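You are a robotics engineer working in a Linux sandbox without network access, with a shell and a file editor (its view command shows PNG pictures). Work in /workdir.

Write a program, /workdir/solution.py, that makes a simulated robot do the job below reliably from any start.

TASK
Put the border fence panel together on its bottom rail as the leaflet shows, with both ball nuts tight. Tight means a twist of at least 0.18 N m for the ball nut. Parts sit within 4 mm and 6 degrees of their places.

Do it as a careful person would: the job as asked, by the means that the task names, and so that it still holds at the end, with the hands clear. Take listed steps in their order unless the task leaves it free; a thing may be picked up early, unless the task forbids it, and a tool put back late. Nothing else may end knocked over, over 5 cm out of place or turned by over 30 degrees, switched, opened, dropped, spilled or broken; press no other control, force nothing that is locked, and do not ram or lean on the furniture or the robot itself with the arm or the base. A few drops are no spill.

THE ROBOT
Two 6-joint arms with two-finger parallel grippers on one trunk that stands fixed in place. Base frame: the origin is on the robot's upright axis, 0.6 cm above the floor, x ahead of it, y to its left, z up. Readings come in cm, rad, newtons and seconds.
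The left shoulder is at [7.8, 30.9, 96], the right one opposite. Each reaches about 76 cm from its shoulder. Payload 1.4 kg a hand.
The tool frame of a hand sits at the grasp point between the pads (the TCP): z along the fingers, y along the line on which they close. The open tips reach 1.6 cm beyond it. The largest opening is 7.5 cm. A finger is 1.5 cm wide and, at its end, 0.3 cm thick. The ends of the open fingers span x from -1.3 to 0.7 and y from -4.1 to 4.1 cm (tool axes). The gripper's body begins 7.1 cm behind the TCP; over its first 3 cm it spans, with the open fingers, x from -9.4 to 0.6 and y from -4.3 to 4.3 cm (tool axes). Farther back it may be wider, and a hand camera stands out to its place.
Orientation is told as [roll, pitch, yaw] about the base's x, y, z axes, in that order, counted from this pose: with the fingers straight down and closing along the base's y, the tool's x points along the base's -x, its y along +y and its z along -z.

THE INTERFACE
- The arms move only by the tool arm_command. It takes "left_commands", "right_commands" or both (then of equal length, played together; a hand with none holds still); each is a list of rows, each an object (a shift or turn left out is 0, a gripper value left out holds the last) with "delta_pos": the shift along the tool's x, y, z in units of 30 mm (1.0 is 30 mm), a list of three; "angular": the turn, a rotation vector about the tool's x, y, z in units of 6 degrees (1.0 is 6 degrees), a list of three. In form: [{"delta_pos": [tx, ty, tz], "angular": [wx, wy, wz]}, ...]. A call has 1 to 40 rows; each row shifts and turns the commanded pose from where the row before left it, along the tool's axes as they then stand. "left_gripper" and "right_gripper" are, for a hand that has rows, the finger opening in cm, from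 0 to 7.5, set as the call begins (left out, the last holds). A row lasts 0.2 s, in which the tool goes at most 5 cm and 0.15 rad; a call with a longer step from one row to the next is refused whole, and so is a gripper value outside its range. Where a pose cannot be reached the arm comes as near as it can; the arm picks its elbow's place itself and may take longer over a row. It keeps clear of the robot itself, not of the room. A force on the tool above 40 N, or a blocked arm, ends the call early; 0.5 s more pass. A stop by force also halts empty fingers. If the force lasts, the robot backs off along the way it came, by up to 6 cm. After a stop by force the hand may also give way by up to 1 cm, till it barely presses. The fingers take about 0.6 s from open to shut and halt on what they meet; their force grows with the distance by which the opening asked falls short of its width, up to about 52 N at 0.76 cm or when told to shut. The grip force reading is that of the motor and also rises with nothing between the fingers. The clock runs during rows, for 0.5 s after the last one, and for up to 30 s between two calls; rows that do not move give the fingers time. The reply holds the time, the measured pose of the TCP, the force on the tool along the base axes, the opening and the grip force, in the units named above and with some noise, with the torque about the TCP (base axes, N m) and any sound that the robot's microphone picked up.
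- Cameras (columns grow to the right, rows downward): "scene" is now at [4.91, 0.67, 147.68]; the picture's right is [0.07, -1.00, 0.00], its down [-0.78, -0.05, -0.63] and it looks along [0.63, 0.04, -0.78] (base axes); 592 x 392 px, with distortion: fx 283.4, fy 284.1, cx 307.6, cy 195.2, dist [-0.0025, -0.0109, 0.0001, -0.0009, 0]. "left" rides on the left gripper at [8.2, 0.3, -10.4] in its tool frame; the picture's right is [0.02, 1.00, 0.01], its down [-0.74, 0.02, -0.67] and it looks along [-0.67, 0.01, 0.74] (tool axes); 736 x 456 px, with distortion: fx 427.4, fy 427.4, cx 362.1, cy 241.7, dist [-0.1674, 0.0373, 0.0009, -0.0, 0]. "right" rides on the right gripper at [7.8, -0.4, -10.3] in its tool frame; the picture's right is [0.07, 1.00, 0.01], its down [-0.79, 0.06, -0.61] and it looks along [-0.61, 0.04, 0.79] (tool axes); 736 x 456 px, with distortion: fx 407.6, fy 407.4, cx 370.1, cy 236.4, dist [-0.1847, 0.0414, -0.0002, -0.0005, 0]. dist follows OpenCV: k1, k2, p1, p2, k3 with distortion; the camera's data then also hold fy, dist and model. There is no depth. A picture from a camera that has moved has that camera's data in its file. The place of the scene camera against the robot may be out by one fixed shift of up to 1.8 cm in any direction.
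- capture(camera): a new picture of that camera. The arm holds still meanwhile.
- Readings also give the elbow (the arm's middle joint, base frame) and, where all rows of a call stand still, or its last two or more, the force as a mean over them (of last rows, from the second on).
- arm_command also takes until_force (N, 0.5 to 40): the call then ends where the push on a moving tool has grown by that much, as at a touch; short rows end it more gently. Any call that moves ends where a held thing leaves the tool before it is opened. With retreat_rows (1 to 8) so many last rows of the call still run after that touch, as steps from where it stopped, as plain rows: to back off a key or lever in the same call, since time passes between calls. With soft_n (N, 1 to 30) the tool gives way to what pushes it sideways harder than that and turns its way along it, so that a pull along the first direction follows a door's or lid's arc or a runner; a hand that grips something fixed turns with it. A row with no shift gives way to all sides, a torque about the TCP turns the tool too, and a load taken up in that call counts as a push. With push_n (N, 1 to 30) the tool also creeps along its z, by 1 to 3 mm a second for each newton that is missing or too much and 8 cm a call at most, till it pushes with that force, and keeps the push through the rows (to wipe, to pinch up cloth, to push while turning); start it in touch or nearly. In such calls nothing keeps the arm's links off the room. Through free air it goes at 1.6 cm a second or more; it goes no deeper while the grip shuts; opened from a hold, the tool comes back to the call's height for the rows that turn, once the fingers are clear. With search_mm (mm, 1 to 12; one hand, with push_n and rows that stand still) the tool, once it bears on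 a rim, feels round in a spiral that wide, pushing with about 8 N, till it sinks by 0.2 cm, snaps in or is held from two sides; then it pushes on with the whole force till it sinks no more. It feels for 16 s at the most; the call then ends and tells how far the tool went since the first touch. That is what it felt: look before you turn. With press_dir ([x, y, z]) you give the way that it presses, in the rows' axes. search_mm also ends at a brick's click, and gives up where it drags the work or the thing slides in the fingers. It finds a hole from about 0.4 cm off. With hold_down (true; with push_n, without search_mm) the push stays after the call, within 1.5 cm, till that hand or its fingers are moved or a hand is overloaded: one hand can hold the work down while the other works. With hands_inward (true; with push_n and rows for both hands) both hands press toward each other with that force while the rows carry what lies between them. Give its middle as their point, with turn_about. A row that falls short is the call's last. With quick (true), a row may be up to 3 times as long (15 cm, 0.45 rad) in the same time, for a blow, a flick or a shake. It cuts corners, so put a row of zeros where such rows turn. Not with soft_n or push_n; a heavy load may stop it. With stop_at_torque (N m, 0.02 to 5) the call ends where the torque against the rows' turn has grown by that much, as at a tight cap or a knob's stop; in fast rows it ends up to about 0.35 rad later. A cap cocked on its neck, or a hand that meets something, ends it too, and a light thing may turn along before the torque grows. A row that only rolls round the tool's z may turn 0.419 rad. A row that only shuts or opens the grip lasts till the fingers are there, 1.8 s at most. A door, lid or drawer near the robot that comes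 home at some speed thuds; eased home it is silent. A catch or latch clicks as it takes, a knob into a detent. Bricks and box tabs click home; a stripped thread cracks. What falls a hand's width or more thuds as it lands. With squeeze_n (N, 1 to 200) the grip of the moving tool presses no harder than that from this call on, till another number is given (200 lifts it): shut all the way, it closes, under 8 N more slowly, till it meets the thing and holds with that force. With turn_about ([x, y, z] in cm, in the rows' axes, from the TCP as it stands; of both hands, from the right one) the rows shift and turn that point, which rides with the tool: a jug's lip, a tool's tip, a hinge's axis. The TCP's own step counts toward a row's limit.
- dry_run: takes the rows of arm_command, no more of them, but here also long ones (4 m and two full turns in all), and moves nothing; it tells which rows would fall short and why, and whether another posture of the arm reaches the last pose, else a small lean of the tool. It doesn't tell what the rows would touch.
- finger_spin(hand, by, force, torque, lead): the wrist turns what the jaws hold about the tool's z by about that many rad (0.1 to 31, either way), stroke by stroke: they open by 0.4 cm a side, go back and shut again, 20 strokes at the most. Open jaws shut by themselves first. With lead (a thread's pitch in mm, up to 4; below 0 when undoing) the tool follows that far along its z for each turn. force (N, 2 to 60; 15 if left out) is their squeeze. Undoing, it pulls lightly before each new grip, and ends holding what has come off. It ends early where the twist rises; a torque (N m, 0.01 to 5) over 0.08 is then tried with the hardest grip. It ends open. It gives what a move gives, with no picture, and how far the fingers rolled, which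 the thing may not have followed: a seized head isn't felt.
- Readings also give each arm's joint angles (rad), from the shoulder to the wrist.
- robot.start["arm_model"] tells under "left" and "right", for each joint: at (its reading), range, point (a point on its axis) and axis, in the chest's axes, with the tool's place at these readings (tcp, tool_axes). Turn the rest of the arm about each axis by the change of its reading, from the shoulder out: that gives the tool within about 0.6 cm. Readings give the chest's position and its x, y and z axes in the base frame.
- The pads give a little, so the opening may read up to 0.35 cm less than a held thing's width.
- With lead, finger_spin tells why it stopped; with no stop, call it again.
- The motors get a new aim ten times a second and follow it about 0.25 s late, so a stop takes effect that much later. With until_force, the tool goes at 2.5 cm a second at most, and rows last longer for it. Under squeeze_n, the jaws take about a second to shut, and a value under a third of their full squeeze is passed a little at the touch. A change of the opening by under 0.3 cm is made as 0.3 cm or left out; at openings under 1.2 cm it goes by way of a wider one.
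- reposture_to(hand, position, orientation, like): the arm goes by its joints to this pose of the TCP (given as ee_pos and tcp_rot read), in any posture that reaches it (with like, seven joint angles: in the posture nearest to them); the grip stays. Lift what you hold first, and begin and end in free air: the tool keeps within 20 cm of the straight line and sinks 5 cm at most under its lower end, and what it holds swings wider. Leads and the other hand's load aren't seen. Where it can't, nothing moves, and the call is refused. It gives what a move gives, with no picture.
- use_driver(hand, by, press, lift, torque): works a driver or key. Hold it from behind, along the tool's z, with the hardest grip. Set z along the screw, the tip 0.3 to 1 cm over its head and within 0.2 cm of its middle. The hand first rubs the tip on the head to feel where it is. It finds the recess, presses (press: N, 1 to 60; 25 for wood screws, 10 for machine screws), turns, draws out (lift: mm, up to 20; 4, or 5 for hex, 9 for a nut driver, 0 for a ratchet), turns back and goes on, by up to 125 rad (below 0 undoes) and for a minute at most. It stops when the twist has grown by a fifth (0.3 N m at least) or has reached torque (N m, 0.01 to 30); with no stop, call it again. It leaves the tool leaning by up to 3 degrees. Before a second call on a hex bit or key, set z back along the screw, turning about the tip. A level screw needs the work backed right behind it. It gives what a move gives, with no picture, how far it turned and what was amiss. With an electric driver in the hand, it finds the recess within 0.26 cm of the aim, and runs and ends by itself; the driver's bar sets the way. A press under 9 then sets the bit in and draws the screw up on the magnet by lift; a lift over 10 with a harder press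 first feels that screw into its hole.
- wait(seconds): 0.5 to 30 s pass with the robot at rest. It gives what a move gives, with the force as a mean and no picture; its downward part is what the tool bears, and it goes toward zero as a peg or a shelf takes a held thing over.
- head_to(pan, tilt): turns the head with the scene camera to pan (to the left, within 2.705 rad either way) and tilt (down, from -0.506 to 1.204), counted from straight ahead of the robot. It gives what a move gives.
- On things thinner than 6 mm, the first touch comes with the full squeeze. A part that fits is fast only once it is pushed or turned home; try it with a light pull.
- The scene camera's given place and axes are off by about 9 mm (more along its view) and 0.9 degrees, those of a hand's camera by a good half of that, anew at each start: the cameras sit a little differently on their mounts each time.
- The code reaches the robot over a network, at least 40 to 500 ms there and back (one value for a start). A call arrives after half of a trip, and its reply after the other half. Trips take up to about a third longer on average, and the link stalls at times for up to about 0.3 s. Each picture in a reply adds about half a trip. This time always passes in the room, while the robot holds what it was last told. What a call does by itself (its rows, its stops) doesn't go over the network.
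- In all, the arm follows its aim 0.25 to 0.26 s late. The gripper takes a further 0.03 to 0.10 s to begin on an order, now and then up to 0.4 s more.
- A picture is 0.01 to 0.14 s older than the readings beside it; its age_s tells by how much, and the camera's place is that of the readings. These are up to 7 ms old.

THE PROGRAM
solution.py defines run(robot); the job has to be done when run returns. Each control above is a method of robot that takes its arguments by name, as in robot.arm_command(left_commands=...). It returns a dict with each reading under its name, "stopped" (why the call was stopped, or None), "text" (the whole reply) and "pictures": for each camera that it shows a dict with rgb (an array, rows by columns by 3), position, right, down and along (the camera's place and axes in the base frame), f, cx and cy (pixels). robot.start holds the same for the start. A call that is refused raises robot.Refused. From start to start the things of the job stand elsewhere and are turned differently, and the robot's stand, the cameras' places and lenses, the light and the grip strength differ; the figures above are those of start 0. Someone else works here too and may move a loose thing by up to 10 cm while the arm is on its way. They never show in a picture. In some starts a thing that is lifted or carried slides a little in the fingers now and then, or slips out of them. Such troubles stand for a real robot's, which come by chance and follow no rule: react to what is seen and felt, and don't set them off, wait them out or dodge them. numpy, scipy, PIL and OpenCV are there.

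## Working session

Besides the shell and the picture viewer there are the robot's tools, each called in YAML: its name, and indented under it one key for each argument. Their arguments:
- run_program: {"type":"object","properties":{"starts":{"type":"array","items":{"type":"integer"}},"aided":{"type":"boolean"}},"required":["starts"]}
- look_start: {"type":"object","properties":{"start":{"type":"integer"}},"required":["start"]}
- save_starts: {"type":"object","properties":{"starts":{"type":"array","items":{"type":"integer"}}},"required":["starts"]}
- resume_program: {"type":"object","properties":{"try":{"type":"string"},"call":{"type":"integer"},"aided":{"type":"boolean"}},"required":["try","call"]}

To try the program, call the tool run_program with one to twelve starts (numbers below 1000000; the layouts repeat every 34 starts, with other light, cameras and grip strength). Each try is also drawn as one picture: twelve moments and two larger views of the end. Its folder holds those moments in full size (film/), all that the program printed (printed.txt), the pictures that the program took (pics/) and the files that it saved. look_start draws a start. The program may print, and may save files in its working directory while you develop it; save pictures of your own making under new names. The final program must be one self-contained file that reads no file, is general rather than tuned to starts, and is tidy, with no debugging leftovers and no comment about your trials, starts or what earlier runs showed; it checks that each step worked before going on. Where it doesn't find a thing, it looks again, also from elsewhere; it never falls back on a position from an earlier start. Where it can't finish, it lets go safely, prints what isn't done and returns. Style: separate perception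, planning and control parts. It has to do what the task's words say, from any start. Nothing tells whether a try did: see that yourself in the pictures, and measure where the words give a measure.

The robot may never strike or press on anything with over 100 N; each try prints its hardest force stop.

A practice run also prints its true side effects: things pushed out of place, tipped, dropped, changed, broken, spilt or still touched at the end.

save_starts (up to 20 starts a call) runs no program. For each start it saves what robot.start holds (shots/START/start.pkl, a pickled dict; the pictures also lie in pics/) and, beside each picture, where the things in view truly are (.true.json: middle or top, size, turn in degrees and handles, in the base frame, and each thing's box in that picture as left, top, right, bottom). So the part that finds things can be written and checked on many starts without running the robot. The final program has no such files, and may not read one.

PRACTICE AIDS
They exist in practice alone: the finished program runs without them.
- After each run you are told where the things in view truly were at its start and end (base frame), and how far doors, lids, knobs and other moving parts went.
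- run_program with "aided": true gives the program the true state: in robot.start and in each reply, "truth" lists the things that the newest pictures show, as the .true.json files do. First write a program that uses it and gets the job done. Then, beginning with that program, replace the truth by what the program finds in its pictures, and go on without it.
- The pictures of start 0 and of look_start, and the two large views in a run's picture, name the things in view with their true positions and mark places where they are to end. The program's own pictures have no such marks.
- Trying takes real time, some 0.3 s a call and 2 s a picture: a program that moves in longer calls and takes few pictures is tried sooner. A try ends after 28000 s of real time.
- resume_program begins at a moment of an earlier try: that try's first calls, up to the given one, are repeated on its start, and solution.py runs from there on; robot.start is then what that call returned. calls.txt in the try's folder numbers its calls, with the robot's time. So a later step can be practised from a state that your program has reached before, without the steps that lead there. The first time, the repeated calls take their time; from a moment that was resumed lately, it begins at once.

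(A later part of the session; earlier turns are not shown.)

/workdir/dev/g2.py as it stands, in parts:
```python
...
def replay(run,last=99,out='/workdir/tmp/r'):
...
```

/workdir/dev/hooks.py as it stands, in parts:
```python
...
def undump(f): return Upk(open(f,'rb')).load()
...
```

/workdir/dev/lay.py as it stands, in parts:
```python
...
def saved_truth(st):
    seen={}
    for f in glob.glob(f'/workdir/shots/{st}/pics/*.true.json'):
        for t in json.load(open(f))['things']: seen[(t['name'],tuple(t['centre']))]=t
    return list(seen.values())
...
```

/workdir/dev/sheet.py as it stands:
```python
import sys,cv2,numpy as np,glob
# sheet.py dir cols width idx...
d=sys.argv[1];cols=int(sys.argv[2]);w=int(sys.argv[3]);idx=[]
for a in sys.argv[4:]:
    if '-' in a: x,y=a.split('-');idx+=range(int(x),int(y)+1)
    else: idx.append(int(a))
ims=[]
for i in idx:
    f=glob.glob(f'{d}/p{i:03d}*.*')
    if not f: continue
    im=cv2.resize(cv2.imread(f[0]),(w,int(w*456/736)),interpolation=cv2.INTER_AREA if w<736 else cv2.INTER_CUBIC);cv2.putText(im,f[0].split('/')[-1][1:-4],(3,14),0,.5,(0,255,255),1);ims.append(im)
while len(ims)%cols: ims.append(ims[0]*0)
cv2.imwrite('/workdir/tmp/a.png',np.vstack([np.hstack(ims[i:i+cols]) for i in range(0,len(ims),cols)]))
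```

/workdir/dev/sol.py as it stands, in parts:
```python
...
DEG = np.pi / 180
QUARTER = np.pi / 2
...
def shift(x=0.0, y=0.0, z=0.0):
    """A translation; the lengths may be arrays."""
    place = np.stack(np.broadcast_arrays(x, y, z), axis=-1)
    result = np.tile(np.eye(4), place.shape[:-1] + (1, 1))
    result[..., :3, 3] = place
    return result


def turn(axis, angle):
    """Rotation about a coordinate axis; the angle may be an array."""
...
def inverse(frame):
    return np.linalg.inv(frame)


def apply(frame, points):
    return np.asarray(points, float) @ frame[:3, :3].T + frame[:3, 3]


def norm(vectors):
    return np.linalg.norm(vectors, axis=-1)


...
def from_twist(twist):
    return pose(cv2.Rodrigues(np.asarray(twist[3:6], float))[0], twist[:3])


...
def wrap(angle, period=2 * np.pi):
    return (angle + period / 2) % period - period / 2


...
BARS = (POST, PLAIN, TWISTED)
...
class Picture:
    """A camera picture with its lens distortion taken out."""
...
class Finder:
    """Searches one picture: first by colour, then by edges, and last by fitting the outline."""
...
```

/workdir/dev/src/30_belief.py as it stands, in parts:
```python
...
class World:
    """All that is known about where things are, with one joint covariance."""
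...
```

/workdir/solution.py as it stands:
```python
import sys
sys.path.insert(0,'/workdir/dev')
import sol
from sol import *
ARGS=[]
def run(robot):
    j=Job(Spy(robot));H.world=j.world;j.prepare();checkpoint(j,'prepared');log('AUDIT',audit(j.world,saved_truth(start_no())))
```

```bash
cd /workdir/dev; cat hooks.py build.py ed.py e4.py e6.py g2.py lay.py rawlib.py
```

```text
# dev hooks: logging, overlays, checkpoints. Exec'd inside the solution's namespace.
import pickle,time,os,copy
np.set_printoptions(precision=2,suppress=True,linewidth=200)
exec(open('/workdir/dev/draw.py').read());exec(open('/workdir/dev/lay.py').read())
class H: calls=0;t=0;n=0;truth=[];labels={};world=None;shot=None;verbose=False;t0=time.time();pic=None;cam=None;reply=None
def log(*a):
    if '/runs/' not in os.getcwd(): return print(*a)
    with open('log.txt','a') as f: print('[%d %.0f]'%(H.calls,H.t),*a,file=f)
ALLK={k.name:k for k in list(globals().values()) if isinstance(k,Kind)}
class Pk(pickle.Pickler):
    def persistent_id(s,o):
        if isinstance(o,Kind): return o.name
        if isinstance(o,Spy): return '@robot'
        if isinstance(o,Picture): return ('@pic',o.meta)
class Upk(pickle.Unpickler):
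    def persistent_load(s,i):
        if isinstance(i,tuple): m=dict(i[1]);m['rgb']=np.zeros(m['shape'],np.uint8);return Picture(m)
        return getattr(H,'robot',None) if i=='@robot' else ALLK[i]
def dump(o,f):
    with open(f,'wb') as h: Pk(h).dump(o)
def undump(f): return Upk(open(f,'rb')).load()
_pi=Picture.__init__
def _pinit(s,shot): _pi(s,shot);s.meta={k:v for k,v in shot.items() if k!='rgb'};s.meta['shape']=shot['rgb'].shape
Picture.__init__=_pinit
def flush_overlay():
    if H.pic is not None and H.world is not None:
        im=overlay(H.world,H.pic,H.cam,labels=H.labels,zoom=1 if H.pic.rgb.shape[1]>700 else 2)
        cv2.imwrite('p%03d_%d%s.jpg'%(H.n-1,H.calls,H.name[0]),im,[1,92])
        log('pic',H.n-1,H.name,' '.join('%s%s:%s'%('' if v[0] else '!',k.kind.name.replace('picket ','').replace('bud ','').replace('ball ','').replace('end ','')[:2] if hasattr(k,'kind') else 'hand',v[1]) for k,v in H.labels.items() if k in H.world.members))
    H.pic=None;H.labels={}
class Spy:
    def __init__(s,r): s.r=r;s.start=r.start;s.Refused=r.Refused;H.robot=s;H.truth=r.start.get('truth') or []
    def __getattr__(s,name):
        def f(**kw):
            flush_overlay();H.calls+=1
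            try: r=getattr(s.r,name)(**kw)
            except s.Refused as e: log('REFUSED',e);raise
            H.t=r.get('time',H.t);H.reply=r
            if r.get('truth'): H.truth=r['truth']
            if name=='capture':
                sh=r['pictures'][kw['camera']];H.name=kw['camera'];os.makedirs('raw',exist_ok=True)
                dump(dict(meta={k:v for k,v in sh.items() if k!='rgb'},png=cv2.imencode('.jpg',sh['rgb'],[1,97,cv2.IMWRITE_JPEG_SAMPLING_FACTOR,cv2.IMWRITE_JPEG_SAMPLING_FACTOR_444])[1],world=H.world,truth=H.truth,cam=kw['camera']),'raw/%03d.pkl'%H.n);H.n+=1
            else:
                extra=[l for l in r['text'].split('head pan')[-1].split('\n')[1:] if l.strip() and not l.startswith('truth')]
                if r.get('stopped') or extra: log('!!',name,r.get('stopped'),' | '.join(extra)[:400])
            return r
        return f
_m=World.match
def _match(s,picture,camera,thing,*a,**k):
    f=_m(s,picture,camera,thing,*a,**k);H.pic,H.cam,H.world=picture,camera,s
    if f: H.labels[thing]=(False,'%.2f/%.0f'%(f.support,f.surprise));f.thing=thing
    return f
World.match=_match
_a=World.accept
def _accept(s,f): _a(s,f);H.labels[f.thing]=(True,'%.2f/%.0f'%(f.support,f.surprise))
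World.accept=_accept
_s=Driver.settle
def _settle(s,arm,tool,point,tol,*a,**k):
    c=H.calls;rid=apply(inverse(arm.pose),point);e0=apply(tool,rid)-point;r=_s(s,arm,tool,point,tol,*a,**k)
    log('   settle',H.calls-c,'%.2f'%r,e0,'->',apply(tool,rid)-apply(arm.pose,rid),'F',arm.force);return r
Driver.settle=_settle
_p=Driver.play
def _play(s,arm,*a,**k):
    r=_p(s,arm,*a,**k)
    with open('joints.txt','a') as f: print(H.calls,'%.1f'%H.t,arm.name,arm.load.kind.name.replace(' ','_') if arm.load else '-',arm.opening,*['%.4f'%x for x in np.r_[arm.joints,arm.command-arm.joints,s.trails[arm].ways,arm.force,arm.moment]],file=f)
    return r
Driver.play=_play
def true_of(part):
    c=[t for t in H.truth if t['name']==part.kind.name]
    return min(c,key=lambda t:norm(np.array(t['centre'])-part.centre),default=None)
def rel_truth(part):
    t,r=true_of(part),true_of(part.world.rail)
    if not t or not r: return 'no truth'
    yaw=wrap(r['yaw']*DEG+QUARTER,np.pi)-QUARTER;R=shift(*r['centre'][:2],r['foot_top_z'][0])@turn(Z,yaw);k=r['size'][0]/32
    return 'true %s yaw %.0f tilt %s | believed %s yaw %.1f lean %.1f'%(apply(inverse(R),t['centre'])/k,wrap(t['yaw']*DEG-yaw,QUARTER)/DEG,t['tilt'],apply(inverse(part.world.rail.pose),part.centre)/part.world.size,wrap(heading(part.pose)-heading(part.world.rail.pose),QUARTER)/DEG,lean(part.pose)/DEG)
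def checkpoint(obj,tag):
    flush_overlay();dump((obj,H.calls,H.n),'ck_%d.pkl'%H.calls);log('CHECKPOINT',tag,'real %.0fs'%(time.time()-H.t0))
def restore(f):
    obj,H.calls,H.n=undump(f);return obj

def audit(w,tr):
    r=[t for t in tr if t['name']=='bottom rail'][0];yaw=wrap(r['yaw']*DEG+QUARTER,np.pi)-QUARTER
    T=shift(*r['centre'][:2],r['foot_top_z'][0])@turn(Z,yaw)@inverse(w.rail.pose);out=[];used=set();worst=0
    for t in tr:
        p=min(w.of_kind(BOTTOM_RAIL,*LOOSE_KINDS),key=lambda p:norm(apply(T,p.centre)-t['centre']));dd=norm(apply(T,p.centre)-t['centre'])
        if dd>2: out.append('MISS %s %s'%(t['name'],np.round(t['centre'][:2])));continue
        used.add(p);worst=max(worst,dd);dy=wrap(heading(T@p.pose)-t['yaw']*DEG,p.kind.period)/DEG
        if p.kind.name!=t['name']: out.append('%s as %s'%(t['name'],p.kind.name))
        elif abs(lean(p.pose)/DEG-t['tilt'])>6 or abs(dy)>8 or p.certainty<2: out.append('%s%s lean %.0f/%s dyaw %.0f'%(t['name'],'?'*(2-p.certainty),lean(p.pose)/DEG,t['tilt'],dy))
    out+=['+%s%s%s %.0f'%(p.kind.name.split()[-1],'?'*(2-p.certainty),p.centre[:2].round(),lean(p.pose)/DEG) for p in w.parts if p not in used and p.kind not in FIXTURES]
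    return 'k %.3f/%.3f worst %.1f; '%(w.size,r['size'][0]/32,worst)+'; '.join(out)
def start_no(): return int(os.getcwd().split('start')[-1].split('_')[0])
import glob,sys,os
src=''.join(open(f).read() for f in sorted(glob.glob('/workdir/dev/src/*.py')))
open('/workdir/dev/sol.py','w').write(src+"\nexec(open('/workdir/dev/hooks.py').read())\n")
if len(sys.argv)>1:
    if sys.argv[1]=='final': open('/workdir/solution.py','w').write(src)
    else: open('/workdir/solution.py','w').write("import sys\nsys.path.insert(0,'/workdir/dev')\nimport sol\nfrom sol import *\nARGS=%r\n"%sys.argv[2:]+open('/workdir/dev/'+sys.argv[1]).read())
import glob
def edit(p,*pairs):
    p=glob.glob('/workdir/dev/src/'+p+'*')[0] if p[0].isdigit() else '/workdir/dev/'+p
    s=open(p).read()
    for a,b in zip(pairs[::2],pairs[1::2]):
        if isinstance(a,tuple):
            assert s.count(a[0])==1,(p,a,s.count(a[0]));i=s.index(a[0]);j=s.index(a[1],i+1) if a[1] else len(s);s=s[:i]+b+s[j:]
        else:
            assert s.count(a)==1,(p,a,s.count(a));s=s.replace(a,b)
    open(p,'w').write(s)
def do(h,seat):
    w,d,e=h.world,h.driver,h.eyes
    tg=[Station(w.on_rail(seat.x,seat.z)@turn(Z,a),{SHOE:3,FINIAL:4,TOP_RAIL:8}.get(seat.kind,7)) for a in np.arange(0,6.2,seat.kind.period)]
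    m=min(filter(None,[MovePlanner(w,p).best_move(Station(p.pose,5),tg) for p in w.of_kind(seat.kind) if not p.seat]),key=lambda m:m.cost)
    arm,part=m.arm,m.part;log('move',seat.kind.name,arm.name,part.centre,m.cost,'hold',m.hold[:3,3],'tilt',np.arccos(-m.hold[2,2])/DEG)
    h.pick(m,5);log('gap',arm.opening,'effort',(arm.command-arm.joints)*1e3,d.trails[arm].gains[:,1])
    stages=stages_of(w,part,seat,m.target.pose);axes=m.target.pose
    h.go(arm,arm.solve(h.aim(stages[0],axes,2.5)));part.loosen(SLIP,arm.pose)
    if seat.kind is SHOE:
        mates=stages[0];d.glide(arm,h.aim(mates,axes,.8));h.confirm(arm,mates,.08);d.settle(arm,h.aim(mates,axes,.15),mates[0].here,(.07,.07,.12,.03,.03,.025))
    else:
        for mates in stages: h.engage(arm,mates,axes)
        d.glide(arm,shift(z=w.on_rail(seat.x,seat.z)[2,3]-.3-part.pose[2,3])@h.aim(mates,axes,part.pose[2,3]-mates[0].there[2]),.4,free=False)
    log('   down',rel_truth(part),'effort',(arm.command-arm.joints)*1e3,d.trails[arm].gains[:,1])
    part.seat=seat;h.let_go(arm,[.1,.1,.2,.02,.02,.03]);e.look(w.other(arm),part);log(seat.x,rel_truth(part))
    checkpoint(h,'bar')
def run(robot):
    robot=Spy(robot);h=restore('/workdir/runs/018_start0/ck_287.pkl');w,d,e=h.world,h.driver,h.eyes;H.world=w
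    for c,yaw in (((66.6,-20.9,74.8),65),((36.3,-32.3,74.8),82)): w.clutter.append((shift(*c),np.array([-2.2,-2.2,-1.4]),np.array([2.2,2.2,1.8])))
    w.clutter.append((shift(59,-40,73.4),np.array([-14,-12,0]),np.array([14,12,.9])))
    for seat in [Seat(TOP_RAIL,0,HOLE_FLOOR+POST_SHOULDER),Seat(FINIAL,2.8,HOLE_FLOOR+TWISTED_LENGTH-SOCKET_DEPTH)][:]: do(h,seat)
def run(robot):
    j=Job(Spy(robot));H.world=j.world;j.prepare();checkpoint(j,'prepared');log('AUDIT',audit(j.world,saved_truth(start_no())))
# replays the pictures of a run through Eyes with a fresh world
import sys
from rawlib import *
class D:
    def rest(s,a):pass
def replay(run,last=99,out='/workdir/tmp/r'):
    st=int(run.split('start')[1]);s=pickle.load(open(f'/workdir/shots/{st}/start.pkl','rb'));w=World()
    for h in SIDES: w.arms[h]=Arm(w,h,s,s['pictures'][h])
    e=Eyes(None,w,D());os.system(f'rm -rf {out}{st}; mkdir -p {out}{st}');lg=open(f'{out}{st}/log','w')
    for i,f in enumerate(sorted(glob.glob(f'/workdir/runs/{run}/raw/*.pkl'))[:last]):
        d=undump(f);m=dict(d['meta']);m['rgb']=cv2.imdecode(d['png'],1);pic=Picture(m);e.capture=lambda n:pic;H.labels={}
        for h,a in w.arms.items():
            b=d['world'].arms[h];a._renew_jitter(abs(a.joints-b.joints));a.joints,a.command,a.opening=b.joints,b.command,b.opening
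        if d['cam']=='scene': e.overview();cam=w.head
        else: a=w.arms[d['cam']];e.look(a,*([w.rail,a] if i<9 else []));cam=a.camera
        cv2.imwrite(f'{out}{st}/p%03d.jpg'%i,overlay(w,pic,cam,labels=H.labels,zoom=1 if d['cam']!='scene' else 2))
        print(i,d['cam'],*['%s%s:%s'%('!'*(not v[0]),k.kind.name.split()[-1][:3] if hasattr(k,'kind') else 'hand',v[1]) for k,v in H.labels.items() if k in w.members],file=lg)
    print(st,audit(w,saved_truth(st)),[b.shape.extent[:2] for b in w.of_kind(RACK,BOARD)],flush=True);return w
if __name__=='__main__':
    for r in sys.argv[1:]: replay(r)
# world from saved truth, for offline planning tests
import pickle,json,glob
KINDS={k.name:k for k in(BOTTOM_RAIL,SHOE,PLAIN,TWISTED,POST,TOP_RAIL,NUT,FINIAL)}
def saved_truth(st):
    seen={}
    for f in glob.glob(f'/workdir/shots/{st}/pics/*.true.json'):
        for t in json.load(open(f))['things']: seen[(t['name'],tuple(t['centre']))]=t
    return list(seen.values())
def fill_from_truth(w,tr,spread=(.3,.3,.05,.004,.004,.05)):
    r=[t for t in tr if t['name']=='bottom rail'][0];w.kit.value=r['size'][0]/32;w.table.local=shift(z=r['foot_top_z'][0])
    for t in tr:
        yaw=t['yaw']*DEG
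        if t is r: yaw=wrap(yaw+QUARTER,np.pi)-QUARTER
        k=KINDS[t['name']]
        p=Part(w,k,shift(*t['centre'])@turn(Z,yaw)@shift(*-k.shape.centre*w.size),w.table);p.loosen(spread);p.certainty=SURE
        if t is r: w.rail=p
        if t['tilt'] or k in BARS: p.loosen([0,0,0,.01+t['tilt']*DEG,.01+t['tilt']*DEG,0])
    pk=w.of_kind(PLAIN,TWISTED);po=w.of_kind(POST);best=None
    for p in po:
      for x in RACK_POSTS:
        for yaw in np.arange(-135,-45,.5)*DEG:
            T=shift(*p.pose[:2,3],w.bench)@turn(Z,yaw)@shift(-x*w.size)
            H=apply(T,np.array([(a,0,0) for a in RACK_POSTS]+[(a,RACK_DEPTH,0) for a in RACK_PICKETS])*w.size)
            c=sum(min(norm(H[:,:2]-b.pose[:2,3]).min(),1)**2 for b in pk+po)
            if best is None or c<best[0]:best=c,T
    Part(w,RACK,best[1],w.table)
    Part(w,LEAFLET,w.rail.pose@shift(0,22,0),w.table);w.front=w.rail.pose@shift(y=-21)
def world_of(st):
    s=pickle.load(open(f'/workdir/shots/{st}/start.pkl','rb'));w=World()
    for h in SIDES: w.arms[h]=Arm(w,h,s,s['pictures'][h])
    fill_from_truth(w,saved_truth(st));return w
import sol,glob
from sol import *
def raw(run,i):
    d=undump(glob.glob(f'/workdir/runs/{run}*')[0]+'/raw/%03d.pkl'%i);m=dict(d['meta']);m['rgb']=cv2.imdecode(d['png'],1)
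    w=d['world'];return w,Picture(m),(w.head if d['cam']=='scene' else w.arms[d['cam']].camera),d
def residual(f,change):
    p,n=f.outline(change);px,_=f.flow(change,p);dist,tr=f.picture.find_edges(px,n,3)
    return (tr*np.log1p((dist/.5)**2)).sum(),tr.sum()
def tune(cases,build,x,step=.06,rounds=4):
    def cost(x):
        sh=build(*x);a=b=0
        for pic,seen,size,cov,scr in cases:
            f=OutlineFitter(pic,sh,seen,size,cov,scr);r=f.refine(np.zeros(7))
            if r: u,v=residual(f,r.change);a+=u;b+=v
        return a/b
    x=np.array(x,float);c=cost(x);print(c)
    for _ in range(rounds):
        for i in range(len(x)):
            for s in(step,-step):
                while 1:
                    y=x.copy();y[i]+=s;k=cost(y)
                    if k>=c:break
                    x,c=y,k
        print(np.round(x,3).tolist(),c,flush=True);step/=1.7
def cases_for(run,idx,kind,far=30,spread=(.1,.1,.1,.004,.004,.02,.001)):
    out=[]
    for i in idx:
        w,pic,cam,d=raw(run,i);w.measure(pic,cam,w.rail)
        for p in w.of_kind(kind):
            if norm(p.centre-cam.pose[:3,3])<far and w.measure(pic,cam,p,.3):
                out.append((pic,inverse(cam.pose)@p.pose,w.size,np.diag(np.square(spread)),w.screen(cam.pose,cam.parent,[p])))
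    return out
```

View /workdir/start0/pics/000_scene.png

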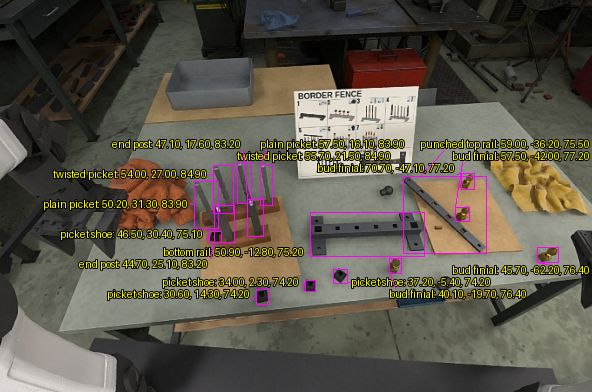

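```bash
cd /workdir/dev; python3 build.py; export OMP_NUM_THREADS=1; time (python3 g2.py 021_start0 & python3 g2.py 021_start13; wait); cat /workdir/tmp/r0/log; python3 sheet.py /workdir/tmp/r0 3 620 0 1 2 3 4 5
```

```text
0 k 0.986/0.988 worst 0.5; bud finial? lean 0/0 dyaw -0; twisted picket? lean 0/0 dyaw -0; bud finial? lean 1/0 dyaw -2; twisted picket as plain picket; bud finial? lean 0/0 dyaw -0; picket shoe? lean 0/0 dyaw -0; plain picket? lean 0/0 dyaw 1; bud finial? lean 0/0 dyaw -0; end post? lean 0/0 dyaw -0; +shoe??[ 68. -30.] 2; +nut[ 66. -21.] 79; +picket?[61. 19.] 0; +nut?[ 36. -32.] 78 [array([26.3 , 27.68]), array([25.51, 27.36])]
13 k 1.051/1.050 worst 1.1; picket shoe? lean 0/0 dyaw -0; MISS plain picket [48. 43.]; bud finial? lean 1/0 dyaw 0; picket shoe? lean 0/0 dyaw -1; twisted picket? lean 0/0 dyaw -1; picket shoe? lean 0/0 dyaw -0; MISS twisted picket [49. 31.]; picket shoe? lean 4/24 dyaw 2; plain picket? lean 0/0 dyaw -45; end post? lean 0/0 dyaw 1; MISS end post [39. 29.]; +post??[54. 34.] 0; +nut?[ 20. -26.] 79; +post?[48. 30.] 0; +picket?[49. 26.] 0; +picket?[46. 42.] 0; +nut?[ 37. -45.] 79 [array([26.3 , 28.31]), array([23.55, 26.82])]
0 scene rai:0.97/3 !lea:0.87/0 rac:0.83/2 !boa:0.89/1 !pos:0.83/0 !pos:0.75/1 !pic:0.98/0 !pic:0.98/1 !pic:0.77/0 !pic:0.71/1 rai:0.86/3 !fin:0.96/0 !fin:0.96/0 !fin:0.87/1 !fin:0.85/0 !nut:0.98/0 !sho:0.89/0 !sho:0.88/0 !nut:0.84/1 !nut:0.92/0 !sho:0.79/0 !sho:0.70/4
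1 left hand:0.73/11
2 left rai:0.95/2 hand:0.93/2 rac:0.88/3 sho:1.00/3 sho:1.00/2 sho:0.90/4
3 left rai:0.96/3 hand:0.94/1 rac:0.77/1
4 left rai:0.95/2 hand:0.91/1 sho:1.00/7 sho:1.00/5 sho:0.90/4
5 right hand:0.75/5
6 right rai:0.97/2 hand:0.98/3 rai:0.96/18 sho:0.89/2 fin:0.96/2 nut:0.99/3
7 right rai:0.98/1 hand:0.96/2 rai:0.96/9 nut:0.99/0
8 right rai:0.97/6 hand:0.93/1 rac:0.90/10 rai:0.87/9
9 left rai:0.86/3 !rac:0.61/12 pos:0.85/8 pos:0.86/7 pic:0.94/1 sho:0.99/12
10 left rai:0.98/6 rac:0.77/9 pos:0.91/7 pos:0.91/2 pic:0.96/0 pic:0.91/9 pic:0.93/6 pic:0.91/3
11 right rai:0.98/3 rai:0.97/2 fin:0.99/2
12 right rai:0.96/2 rai:0.99/0 fin:0.92/1 fin:0.87/1 nut:0.97/2
real	2m7.709s
user	3m21.296s
sys	0m0.778s
```

```bash
cd /workdir/dev; cat sheet.py draw.py; python3 sheet.py /workdir/tmp/r0 2 876 0 8 9 10; cat /workdir/tmp/r13/log
```

```text
import sys,cv2,numpy as np,glob
# sheet.py dir cols width idx...
d=sys.argv[1];cols=int(sys.argv[2]);w=int(sys.argv[3]);idx=[]
for a in sys.argv[4:]:
    if '-' in a: x,y=a.split('-');idx+=range(int(x),int(y)+1)
    else: idx.append(int(a))
ims=[]
for i in idx:
    f=glob.glob(f'{d}/p{i:03d}*.*')
    if not f: continue
    im=cv2.resize(cv2.imread(f[0]),(w,int(w*456/736)),interpolation=cv2.INTER_AREA if w<736 else cv2.INTER_CUBIC);cv2.putText(im,f[0].split('/')[-1][1:-4],(3,14),0,.5,(0,255,255),1);ims.append(im)
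while len(ims)%cols: ims.append(ims[0]*0)
cv2.imwrite('/workdir/tmp/a.png',np.vstack([np.hstack(ims[i:i+cols]) for i in range(0,len(ims),cols)]))
# dev drawing helpers (exec'd or imported with the solution's names)
def overlay(world,picture,camera,things=None,zoom=1,gamma=.75,labels={}):
    im=(255*(picture.rgb[:,:,::-1]/255)**gamma).astype(np.uint8)
    im=cv2.resize(im,None,fx=zoom,fy=zoom,interpolation=cv2.INTER_CUBIC)
    eye=camera.pose
    if things is None: things=world.parts+list(world.arms.values())
    for th in things:
        if isinstance(th,Arm): shape,size=hand_shape(th.opening),1
        elif hasattr(th,'kind'): shape,size=th.shape,th.size
        else: shape,size=th.shape,1
        f=OutlineFitter(picture,shape,inverse(eye)@th.pose,size,np.eye(7),world.screen(eye,camera.parent,[th]))
        pts,_=f.outline(np.zeros(7))
        px=(picture.project(apply(f.frame,pts*size))+.5)*zoom-.5
        lab=labels.get(th)
        col=(255,255,0) if lab is None else ((0,255,0) if lab[0] else (0,0,255))
        for u,v in px: im[int(round(v)),int(round(u))]=col
        if lab and len(px): cv2.putText(im,lab[1],(int(px[:,0].max())+3,int(px[:,1].mean())),0,.35,col,1)
    return im
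0 scene rai:0.92/14 !lea:0.94/4 rac:0.64/1 !boa:0.72/4 !pic:0.71/3 !pos:0.83/6 !pos:0.76/2 !pic:0.86/1 !pic:0.92/16 !pic:0.83/2 rai:0.90/16 !fin:0.88/3 !fin:0.87/1 !fin:0.88/2 !fin:0.77/0 !sho:0.94/1 !sho:0.87/1 !sho:0.86/0 !nut:0.71/0 !sho:0.72/3 !nut:0.69/0 !nut:0.64/12
1 left hand:0.77/6 pic:0.97/6
2 left rai:0.86/20 hand:0.88/3 rac:0.73/1 sho:0.89/4 sho:0.96/0
3 left rai:0.92/6 hand:0.91/2
4 left rai:0.83/4 hand:0.87/1 rac:0.84/2 sho:0.95/10
5 right hand:0.84/13
6 right rai:0.91/2 hand:0.96/5 rai:0.88/5 fin:0.94/4 fin:0.81/1 nut:0.92/1
7 right rai:0.89/5 hand:0.81/2 rai:0.96/6 pos:0.73/5 pic:0.72/7 pic:0.70/5
8 right rai:0.90/2 hand:0.83/1 rai:0.84/25 fin:0.85/1 fin:0.88/6 fin:0.87/9
9 left rai:1.00/6 pos:0.98/1 pic:0.87/0 pic:0.90/1
10 left !rac:0.71/14 pos:0.76/5 sho:0.89/9 sho:0.70/4
11 right !rai:0.64/9 fin:0.95/4 fin:0.87/3 nut:0.99/1
```

View /workdir/tmp/a.png

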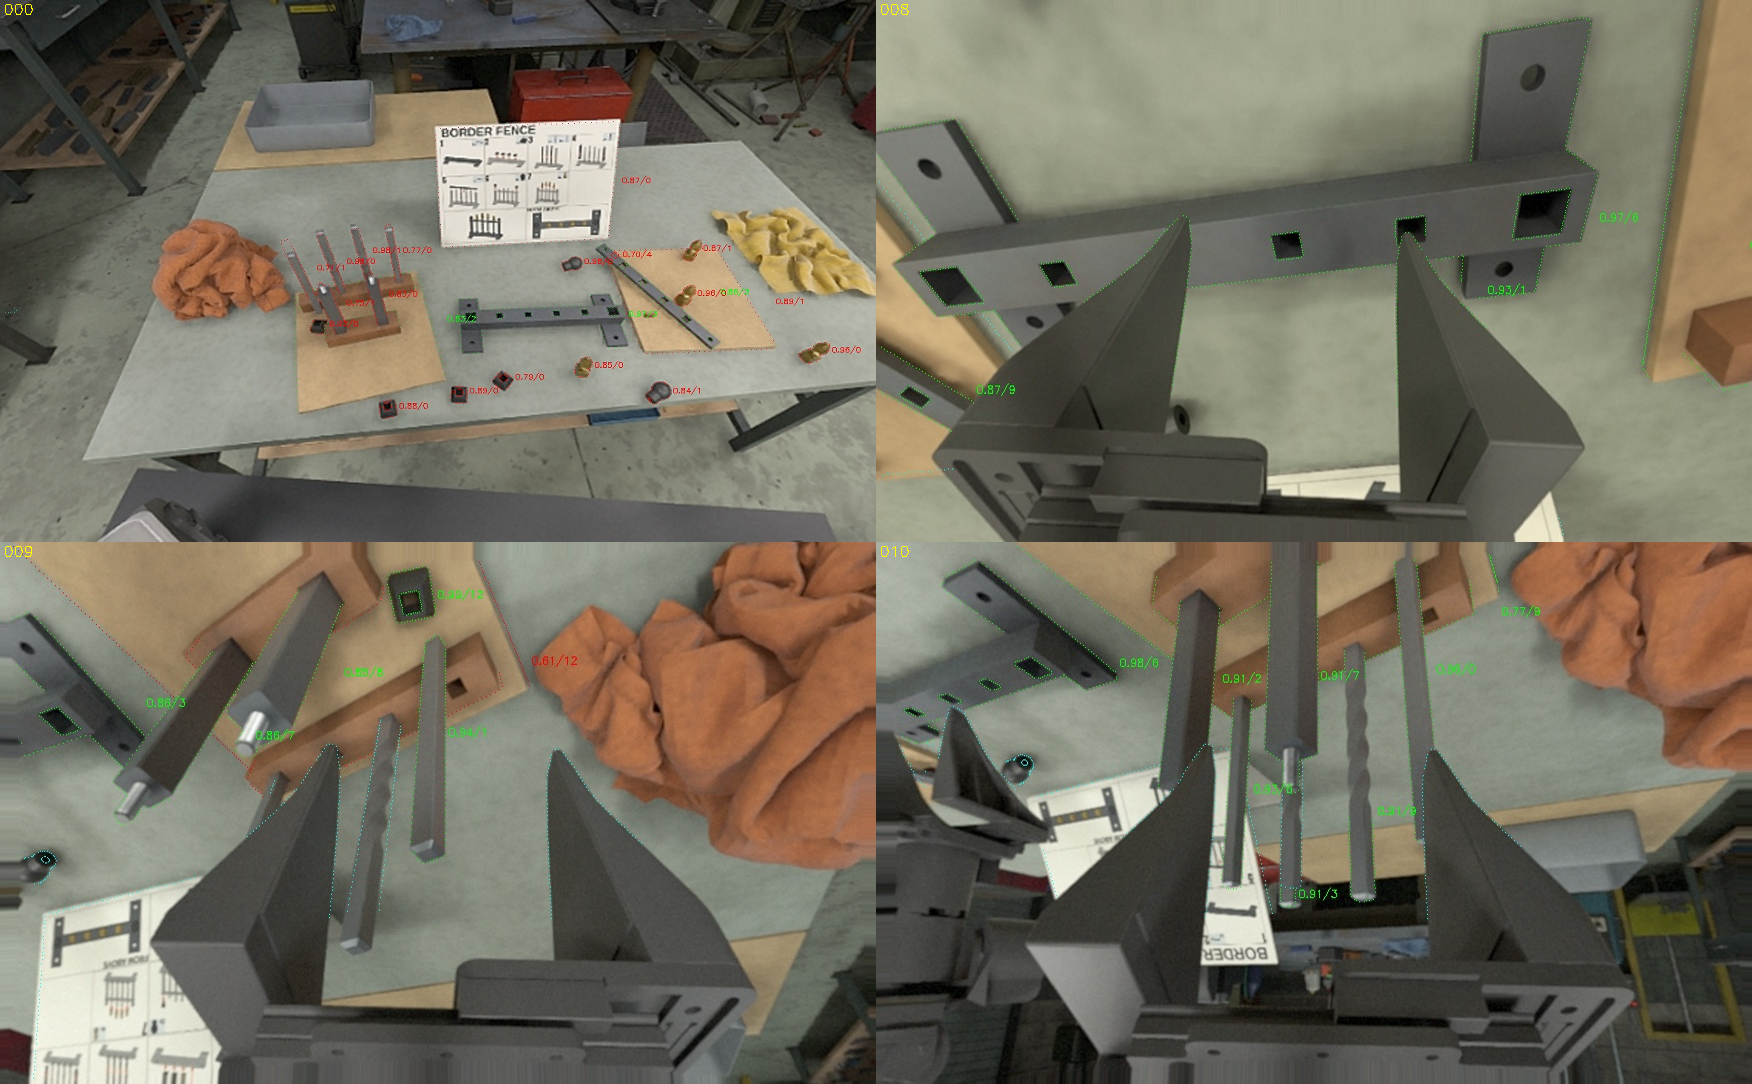

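```bash
cd /workdir/dev; cat > g3.py <<'E'
# bar guesses in one replayed picture: g3.py run idx..   (caches the world before each picture)
import sys
from rawlib import *
import g2
run=sys.argv[1];idx=[int(a) for a in sys.argv[2:]];st=int(run.split('start')[1]);tr=saved_truth(st)
_t=Finder.try_out
def t(s,g,least=np.inf):
    n=len(s.world.parts);H.last=None;r=_t(s,g,least)
    if g.kind in BARS and H.i in idx and (g.merit>.45 or g.holder.__class__ is Part):
        w=s.world;rr=[t for t in tr if t['name']=='bottom rail'][0];yaw=wrap(rr['yaw']*DEG+QUARTER,np.pi)-QUARTER
        T=shift(*rr['centre'][:2],rr['foot_top_z'][0])@turn(Z,yaw)@inverse(w.rail.pose);f=H.last
        c=apply(T@g.place@(from_twist(f.change) if f else np.eye(4)),(0,0,0));b=min([t for t in tr if 'pick' in t['name'][3:] or 'post' in t['name']],key=lambda t:norm(c[:2]-t['centre'][:2]))
        print(H.i,'ADOPT' if len(w.parts)>n else '     ',g.kind.name[:5],'hole' if g.holder is not w.table else 'free',c[:2].round(1),'merit %.2f'%g.merit,f and 'sup %.2f sur %.0f shown %.2f'%(f.support,f.surprise,f.shown),'| true',b['name'][:5],'%.1f'%norm(c[:2]-b['centre'][:2]))
    return r
Finder.try_out=t
_m=World.match
def m(s,*a): H.last=_m(s,*a);return H.last
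World.match=m
g2.replay(run,max(idx)+1)
E
sed -i 's/e.capture=lambda n:pic;H.labels={}/e.capture=lambda n:pic;H.labels={};H.i=i/' g2.py
export OMP_NUM_THREADS=1; (python3 g3.py 021_start0 9 > /tmp/a.txt & python3 g3.py 021_start13 1 7 9 >/tmp/b.txt; wait); cat /tmp/a.txt | awk '!s[$0]++' | head -40; echo; cat /tmp/b.txt | awk '!s[$0]++' | grep -v "merit 0.00" | head -70; python3 g2.py 021_start13 >/dev/null; python3 sheet.py /workdir/tmp/r13 2 876 1 7 9 10
```

```text
9       end p hole [44.9 25.1] merit 0.75 sup 0.85 sur 8 shown 0.77 | true end p 0.2
9       end p hole [47.3 17.7] merit 0.75 sup 0.85 sur 10 shown 0.78 | true end p 0.2
9 ADOPT end p hole [44.9 25.1] merit 0.75 sup 0.85 sur 8 shown 0.77 | true end p 0.2
9 ADOPT end p hole [47.3 17.7] merit 0.76 sup 0.86 sur 7 shown 0.78 | true end p 0.2
9       plain hole [52.8 32.5] merit 0.35 sup 0.41 sur 2 shown 0.83 | true plain 2.9
9       plain hole [54.4 27.1] merit 0.00 None | true twist 0.5
9       plain hole [56.2 21.6] merit 0.00 None | true twist 0.5
9       plain hole [57.9 16.2] merit 0.00 None | true plain 0.4
9       twist hole [52.7 32.6] merit 0.00 None | true plain 2.8
9       twist hole [54.4 27.1] merit 0.00 None | true twist 0.5
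9       twist hole [56.2 21.6] merit 0.00 None | true twist 0.5
9       twist hole [57.9 16.2] merit 0.00 None | true plain 0.4
9       plain free [50.6 31.3] merit 0.94 sup 0.94 sur 1 shown 1.00 | true plain 0.4
9       plain free [50.6 31.3] merit 0.90 sup 0.94 sur 10 shown 1.00 | true plain 0.4
9       plain free [54.8 30.8] merit 0.46 sup 0.65 sur 1 shown 0.79 | true twist 3.9
9       plain free [56.6 30.5] merit 0.48 sup 0.63 sur 2 shown 0.93 | true twist 4.3
9       twist free [50.5 31.3] merit 0.63 sup 0.64 sur 1 shown 1.00 | true plain 0.3
9       twist free [50.4 31.3] merit 0.59 sup 0.59 sur 1 shown 1.00 | true plain 0.2
9 ADOPT plain free [50.6 31.3] merit 0.94 sup 0.94 sur 1 shown 1.00 | true plain 0.4
0 k 0.988/0.988 worst 0.7; plain picket? lean 0/0 dyaw 0; bud finial?? lean 0/0 dyaw 7; twisted picket as plain picket; bud finial?? lean 0/0 dyaw -1; twisted picket as plain picket; bud finial?? lean 0/0 dyaw 3; picket shoe? lean 0/0 dyaw -0; plain picket?? lean 0/0 dyaw -4; bud finial? lean 0/0 dyaw -0; end post? lean 0/0 dyaw -1; end post? lean 0/0 dyaw -0; punched top rail? lean 3/4 dyaw -1; +nut??[ 36. -32.] 79; +shoe??[ 68. -30.] 2; +nut[ 66. -21.] 79 [array([26.3 , 27.68]), array([26.32, 27.52])]

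1       twist free [46.2 45.6] merit 0.81 sup 0.97 sur 6 shown 0.53 | true plain 3.4
1 ADOPT twist free [46.2 45.6] merit 0.81 sup 0.97 sur 6 shown 0.53 | true plain 3.5
7       end p free [48.2 28. ] merit 0.65 sup 0.73 sur 5 shown 0.81 | true twist 2.7
7       end p free [48.2 28.1] merit 0.62 sup 0.72 sur 9 shown 0.81 | true twist 2.7
7       end p free [45.  19.2] merit 0.52 sup 0.55 sur 3 shown 0.95 | true plain 6.6
7       end p free [45.5 28. ] merit 0.50 sup 0.57 sur 2 shown 0.79 | true twist 4.1
7       end p free [47.8 26.8] merit 0.58 sup 0.66 sur 6 shown 0.82 | true plain 2.5
7       end p free [48.3 28.3] merit 0.55 sup 0.66 sur 15 shown 0.82 | true twist 2.4
7 ADOPT end p free [48.2 28. ] merit 0.65 sup 0.73 sur 5 shown 0.81 | true twist 2.7
7       plain free [49.9 25.8] merit 0.65 sup 0.68 sur 1 shown 0.92 | true plain 1.6
7       plain free [49.6 25.7] merit 0.63 sup 0.66 sur 1 shown 0.91 | true plain 1.3
7       plain free [50.1 26.9] merit 0.66 sup 0.70 sur 5 shown 0.93 | true plain 2.6
7       plain free [49.1 24.4] merit 0.62 sup 0.67 sur 3 shown 0.89 | true plain 0.3
7       plain free [49.2 24.6] merit 0.66 sup 0.72 sur 7 shown 0.91 | true plain 0.3
7 ADOPT plain free [49.2 24.6] merit 0.66 sup 0.72 sur 7 shown 0.91 | true plain 0.3
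7 ADOPT plain free [49.2 24.6] merit 0.65 sup 0.70 sur 5 shown 0.90 | true plain 0.3
9       end p hole [35.7 37.3] merit 0.29 sup 0.38 sur 1 shown 0.70 | true end p 2.8
9       end p hole [35.9 29. ] merit 0.21 sup 0.29 sur 0 shown 0.75 | true end p 2.9
9       plain hole [45. 43.] merit 0.42 sup 0.53 sur 13 shown 0.80 | true plain 3.3
9       plain hole [45.6 35.9] merit 0.36 sup 0.49 sur 8 shown 0.69 | true twist 3.1
9       twist hole [45.3 43. ] merit 0.34 sup 0.42 sur 6 shown 0.80 | true plain 3.0
9       twist hole [45.5 36. ] merit 0.28 sup 0.40 sur 8 shown 0.71 | true twist 3.1
9       end p free [38.7 37.4] merit 0.94 sup 0.98 sur 1 shown 0.85 | true end p 0.4
9       end p free [39. 29.] merit 0.77 sup 0.77 sur 0 shown 1.00 | true end p 0.3
9       end p free [54.2 35.2] merit 0.51 sup 0.52 sur 3 shown 1.00 | true twist 5.9
9       end p free [39. 29.] merit 0.74 sup 0.77 sur 6 shown 1.00 | true end p 0.3
9 ADOPT end p free [38.7 37.4] merit 0.94 sup 0.98 sur 1 shown 0.85 | true end p 0.4
9       plain free [49.7 36.3] merit 0.66 sup 0.70 sur 11 shown 1.00 | true twist 1.3
9       plain free [50.3 43.2] merit 0.56 sup 0.56 sur 1 shown 1.00 | true plain 2.0
9       plain free [49.8 36.2] merit 0.60 sup 0.63 sur 8 shown 1.00 | true twist 1.4
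9       plain free [48.8 36.4] merit 0.58 sup 0.59 sur 2 shown 1.00 | true twist 0.5
9       plain free [49.7 43.1] merit 0.61 sup 0.61 sur 2 shown 1.00 | true plain 1.4
9       plain free [48.6 42.8] merit 0.79 sup 0.83 sur 5 shown 0.93 | true plain 0.3
9       plain hole [45. 43.] merit 0.41 sup 0.52 sur 13 shown 0.80 | true plain 3.3
9       plain hole [45.6 35.9] merit 0.39 sup 0.51 sur 8 shown 0.71 | true twist 3.0
9       twist free [48.7 36.6] merit 0.85 sup 0.87 sur 0 shown 0.94 | true twist 0.3
9       twist free [48.8 36.6] merit 0.82 sup 0.87 sur 9 shown 0.94 | true twist 0.4
9       twist free [47.6 42.4] merit 0.70 sup 0.79 sur 9 shown 0.82 | true plain 0.9
9       twist free [47.7 42.4] merit 0.66 sup 0.77 sur 16 shown 0.82 | true plain 0.8
9       twist free [38.4 32.2] merit 0.57 sup 0.62 sur 4 shown 0.91 | true end p 3.0
9       twist hole [45.3 43. ] merit 0.33 sup 0.41 sur 5 shown 0.79 | true plain 3.0
9       twist hole [45.5 36. ] merit 0.27 sup 0.39 sur 8 shown 0.71 | true twist 3.1
9 ADOPT twist free [48.7 36.6] merit 0.85 sup 0.87 sur 0 shown 0.94 | true twist 0.3
9 ADOPT twist free [46.6 42.2] merit 0.83 sup 0.90 sur 1 shown 0.78 | true plain 1.8
13 k 1.050/1.050 worst 1.2; picket shoe? lean 0/0 dyaw -0; MISS plain picket [48. 43.]; bud finial? lean 1/0 dyaw 0; picket shoe? lean 0/0 dyaw -1; twisted picket? lean 0/0 dyaw -1; picket shoe?? lean 6/0 dyaw 2; MISS twisted picket [49. 31.]; bud finial? lean 0/0 dyaw -1; picket shoe?? lean 14/24 dyaw 1; plain picket? lean 0/0 dyaw -45; bud finial? lean 0/0 dyaw -1; end post? lean 0/0 dyaw -1; MISS end post [39. 29.]; +post??[53. 34.] 0; +nut??[ 37. -45.] 0; +nut??[20. 35.] 8; +nut?[ 20. -26.] 79; +post?[48. 30.] 0; +picket?[49. 26.] 0; +picket?[46. 42.] 0 [array([26.3 , 28.15]), array([23.47, 26.82])]
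```

View /workdir/tmp/a.png

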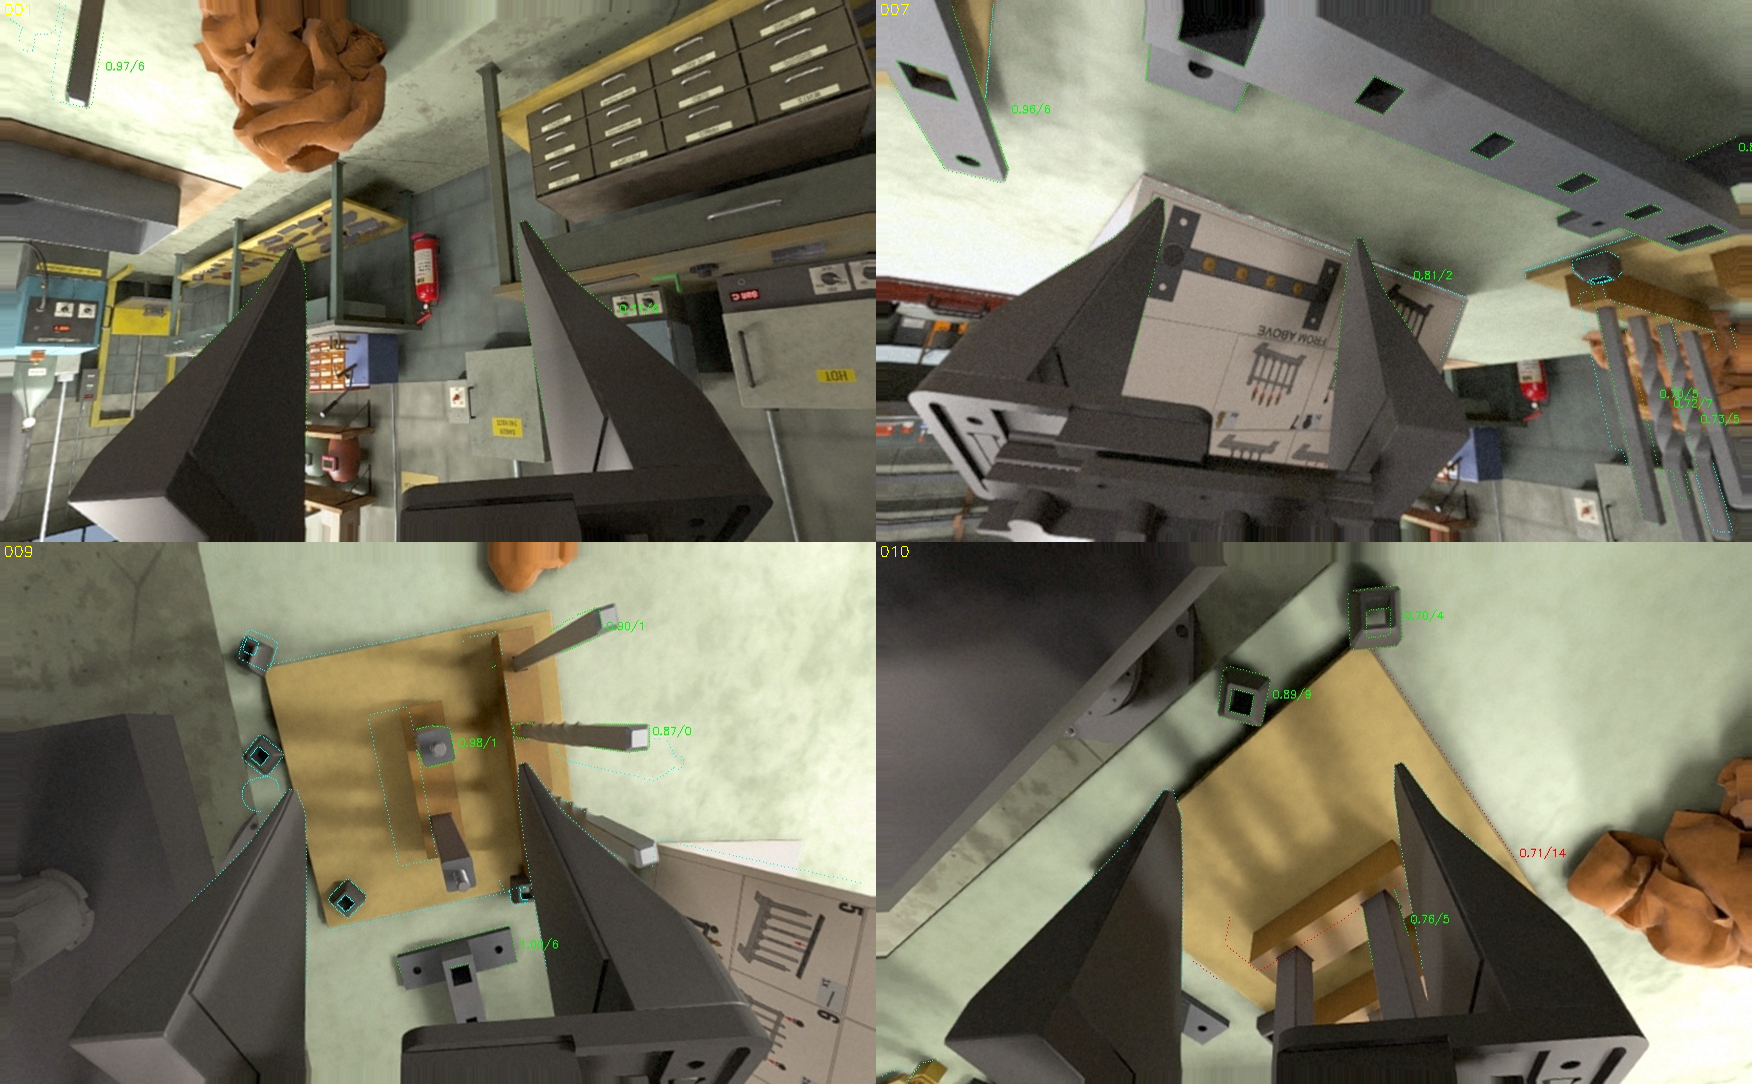

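```bash
cd /workdir/dev; cat > t9.py <<'E'
from rawlib import *
ims=[]
for run,i in (('021_start0',10),('021_start0',9),('021_start13',7),('021_start6',9),('021_start6',10)):
    d=undump(f'/workdir/runs/{run}/raw/%03d.pkl'%i);m=dict(d['meta']);m['rgb']=cv2.imdecode(d['png'],1);p=Picture(m)
    ims.append((255*(p.rgb[:,:,::-1]/255)**.7).astype(np.uint8))
a=cv2.resize(ims[0][80:360,330:560],None,fx=3,fy=3,interpolation=cv2.INTER_CUBIC);b=cv2.resize(ims[1][130:410,320:460],None,fx=3,fy=3,interpolation=cv2.INTER_CUBIC)
c=np.vstack([cv2.resize(i,(713,420)) for i in ims[3:]])
cv2.imwrite('/workdir/tmp/a.png',np.hstack([a,b,c]))
E
python3 t9.py
```

```text
(no output)
```

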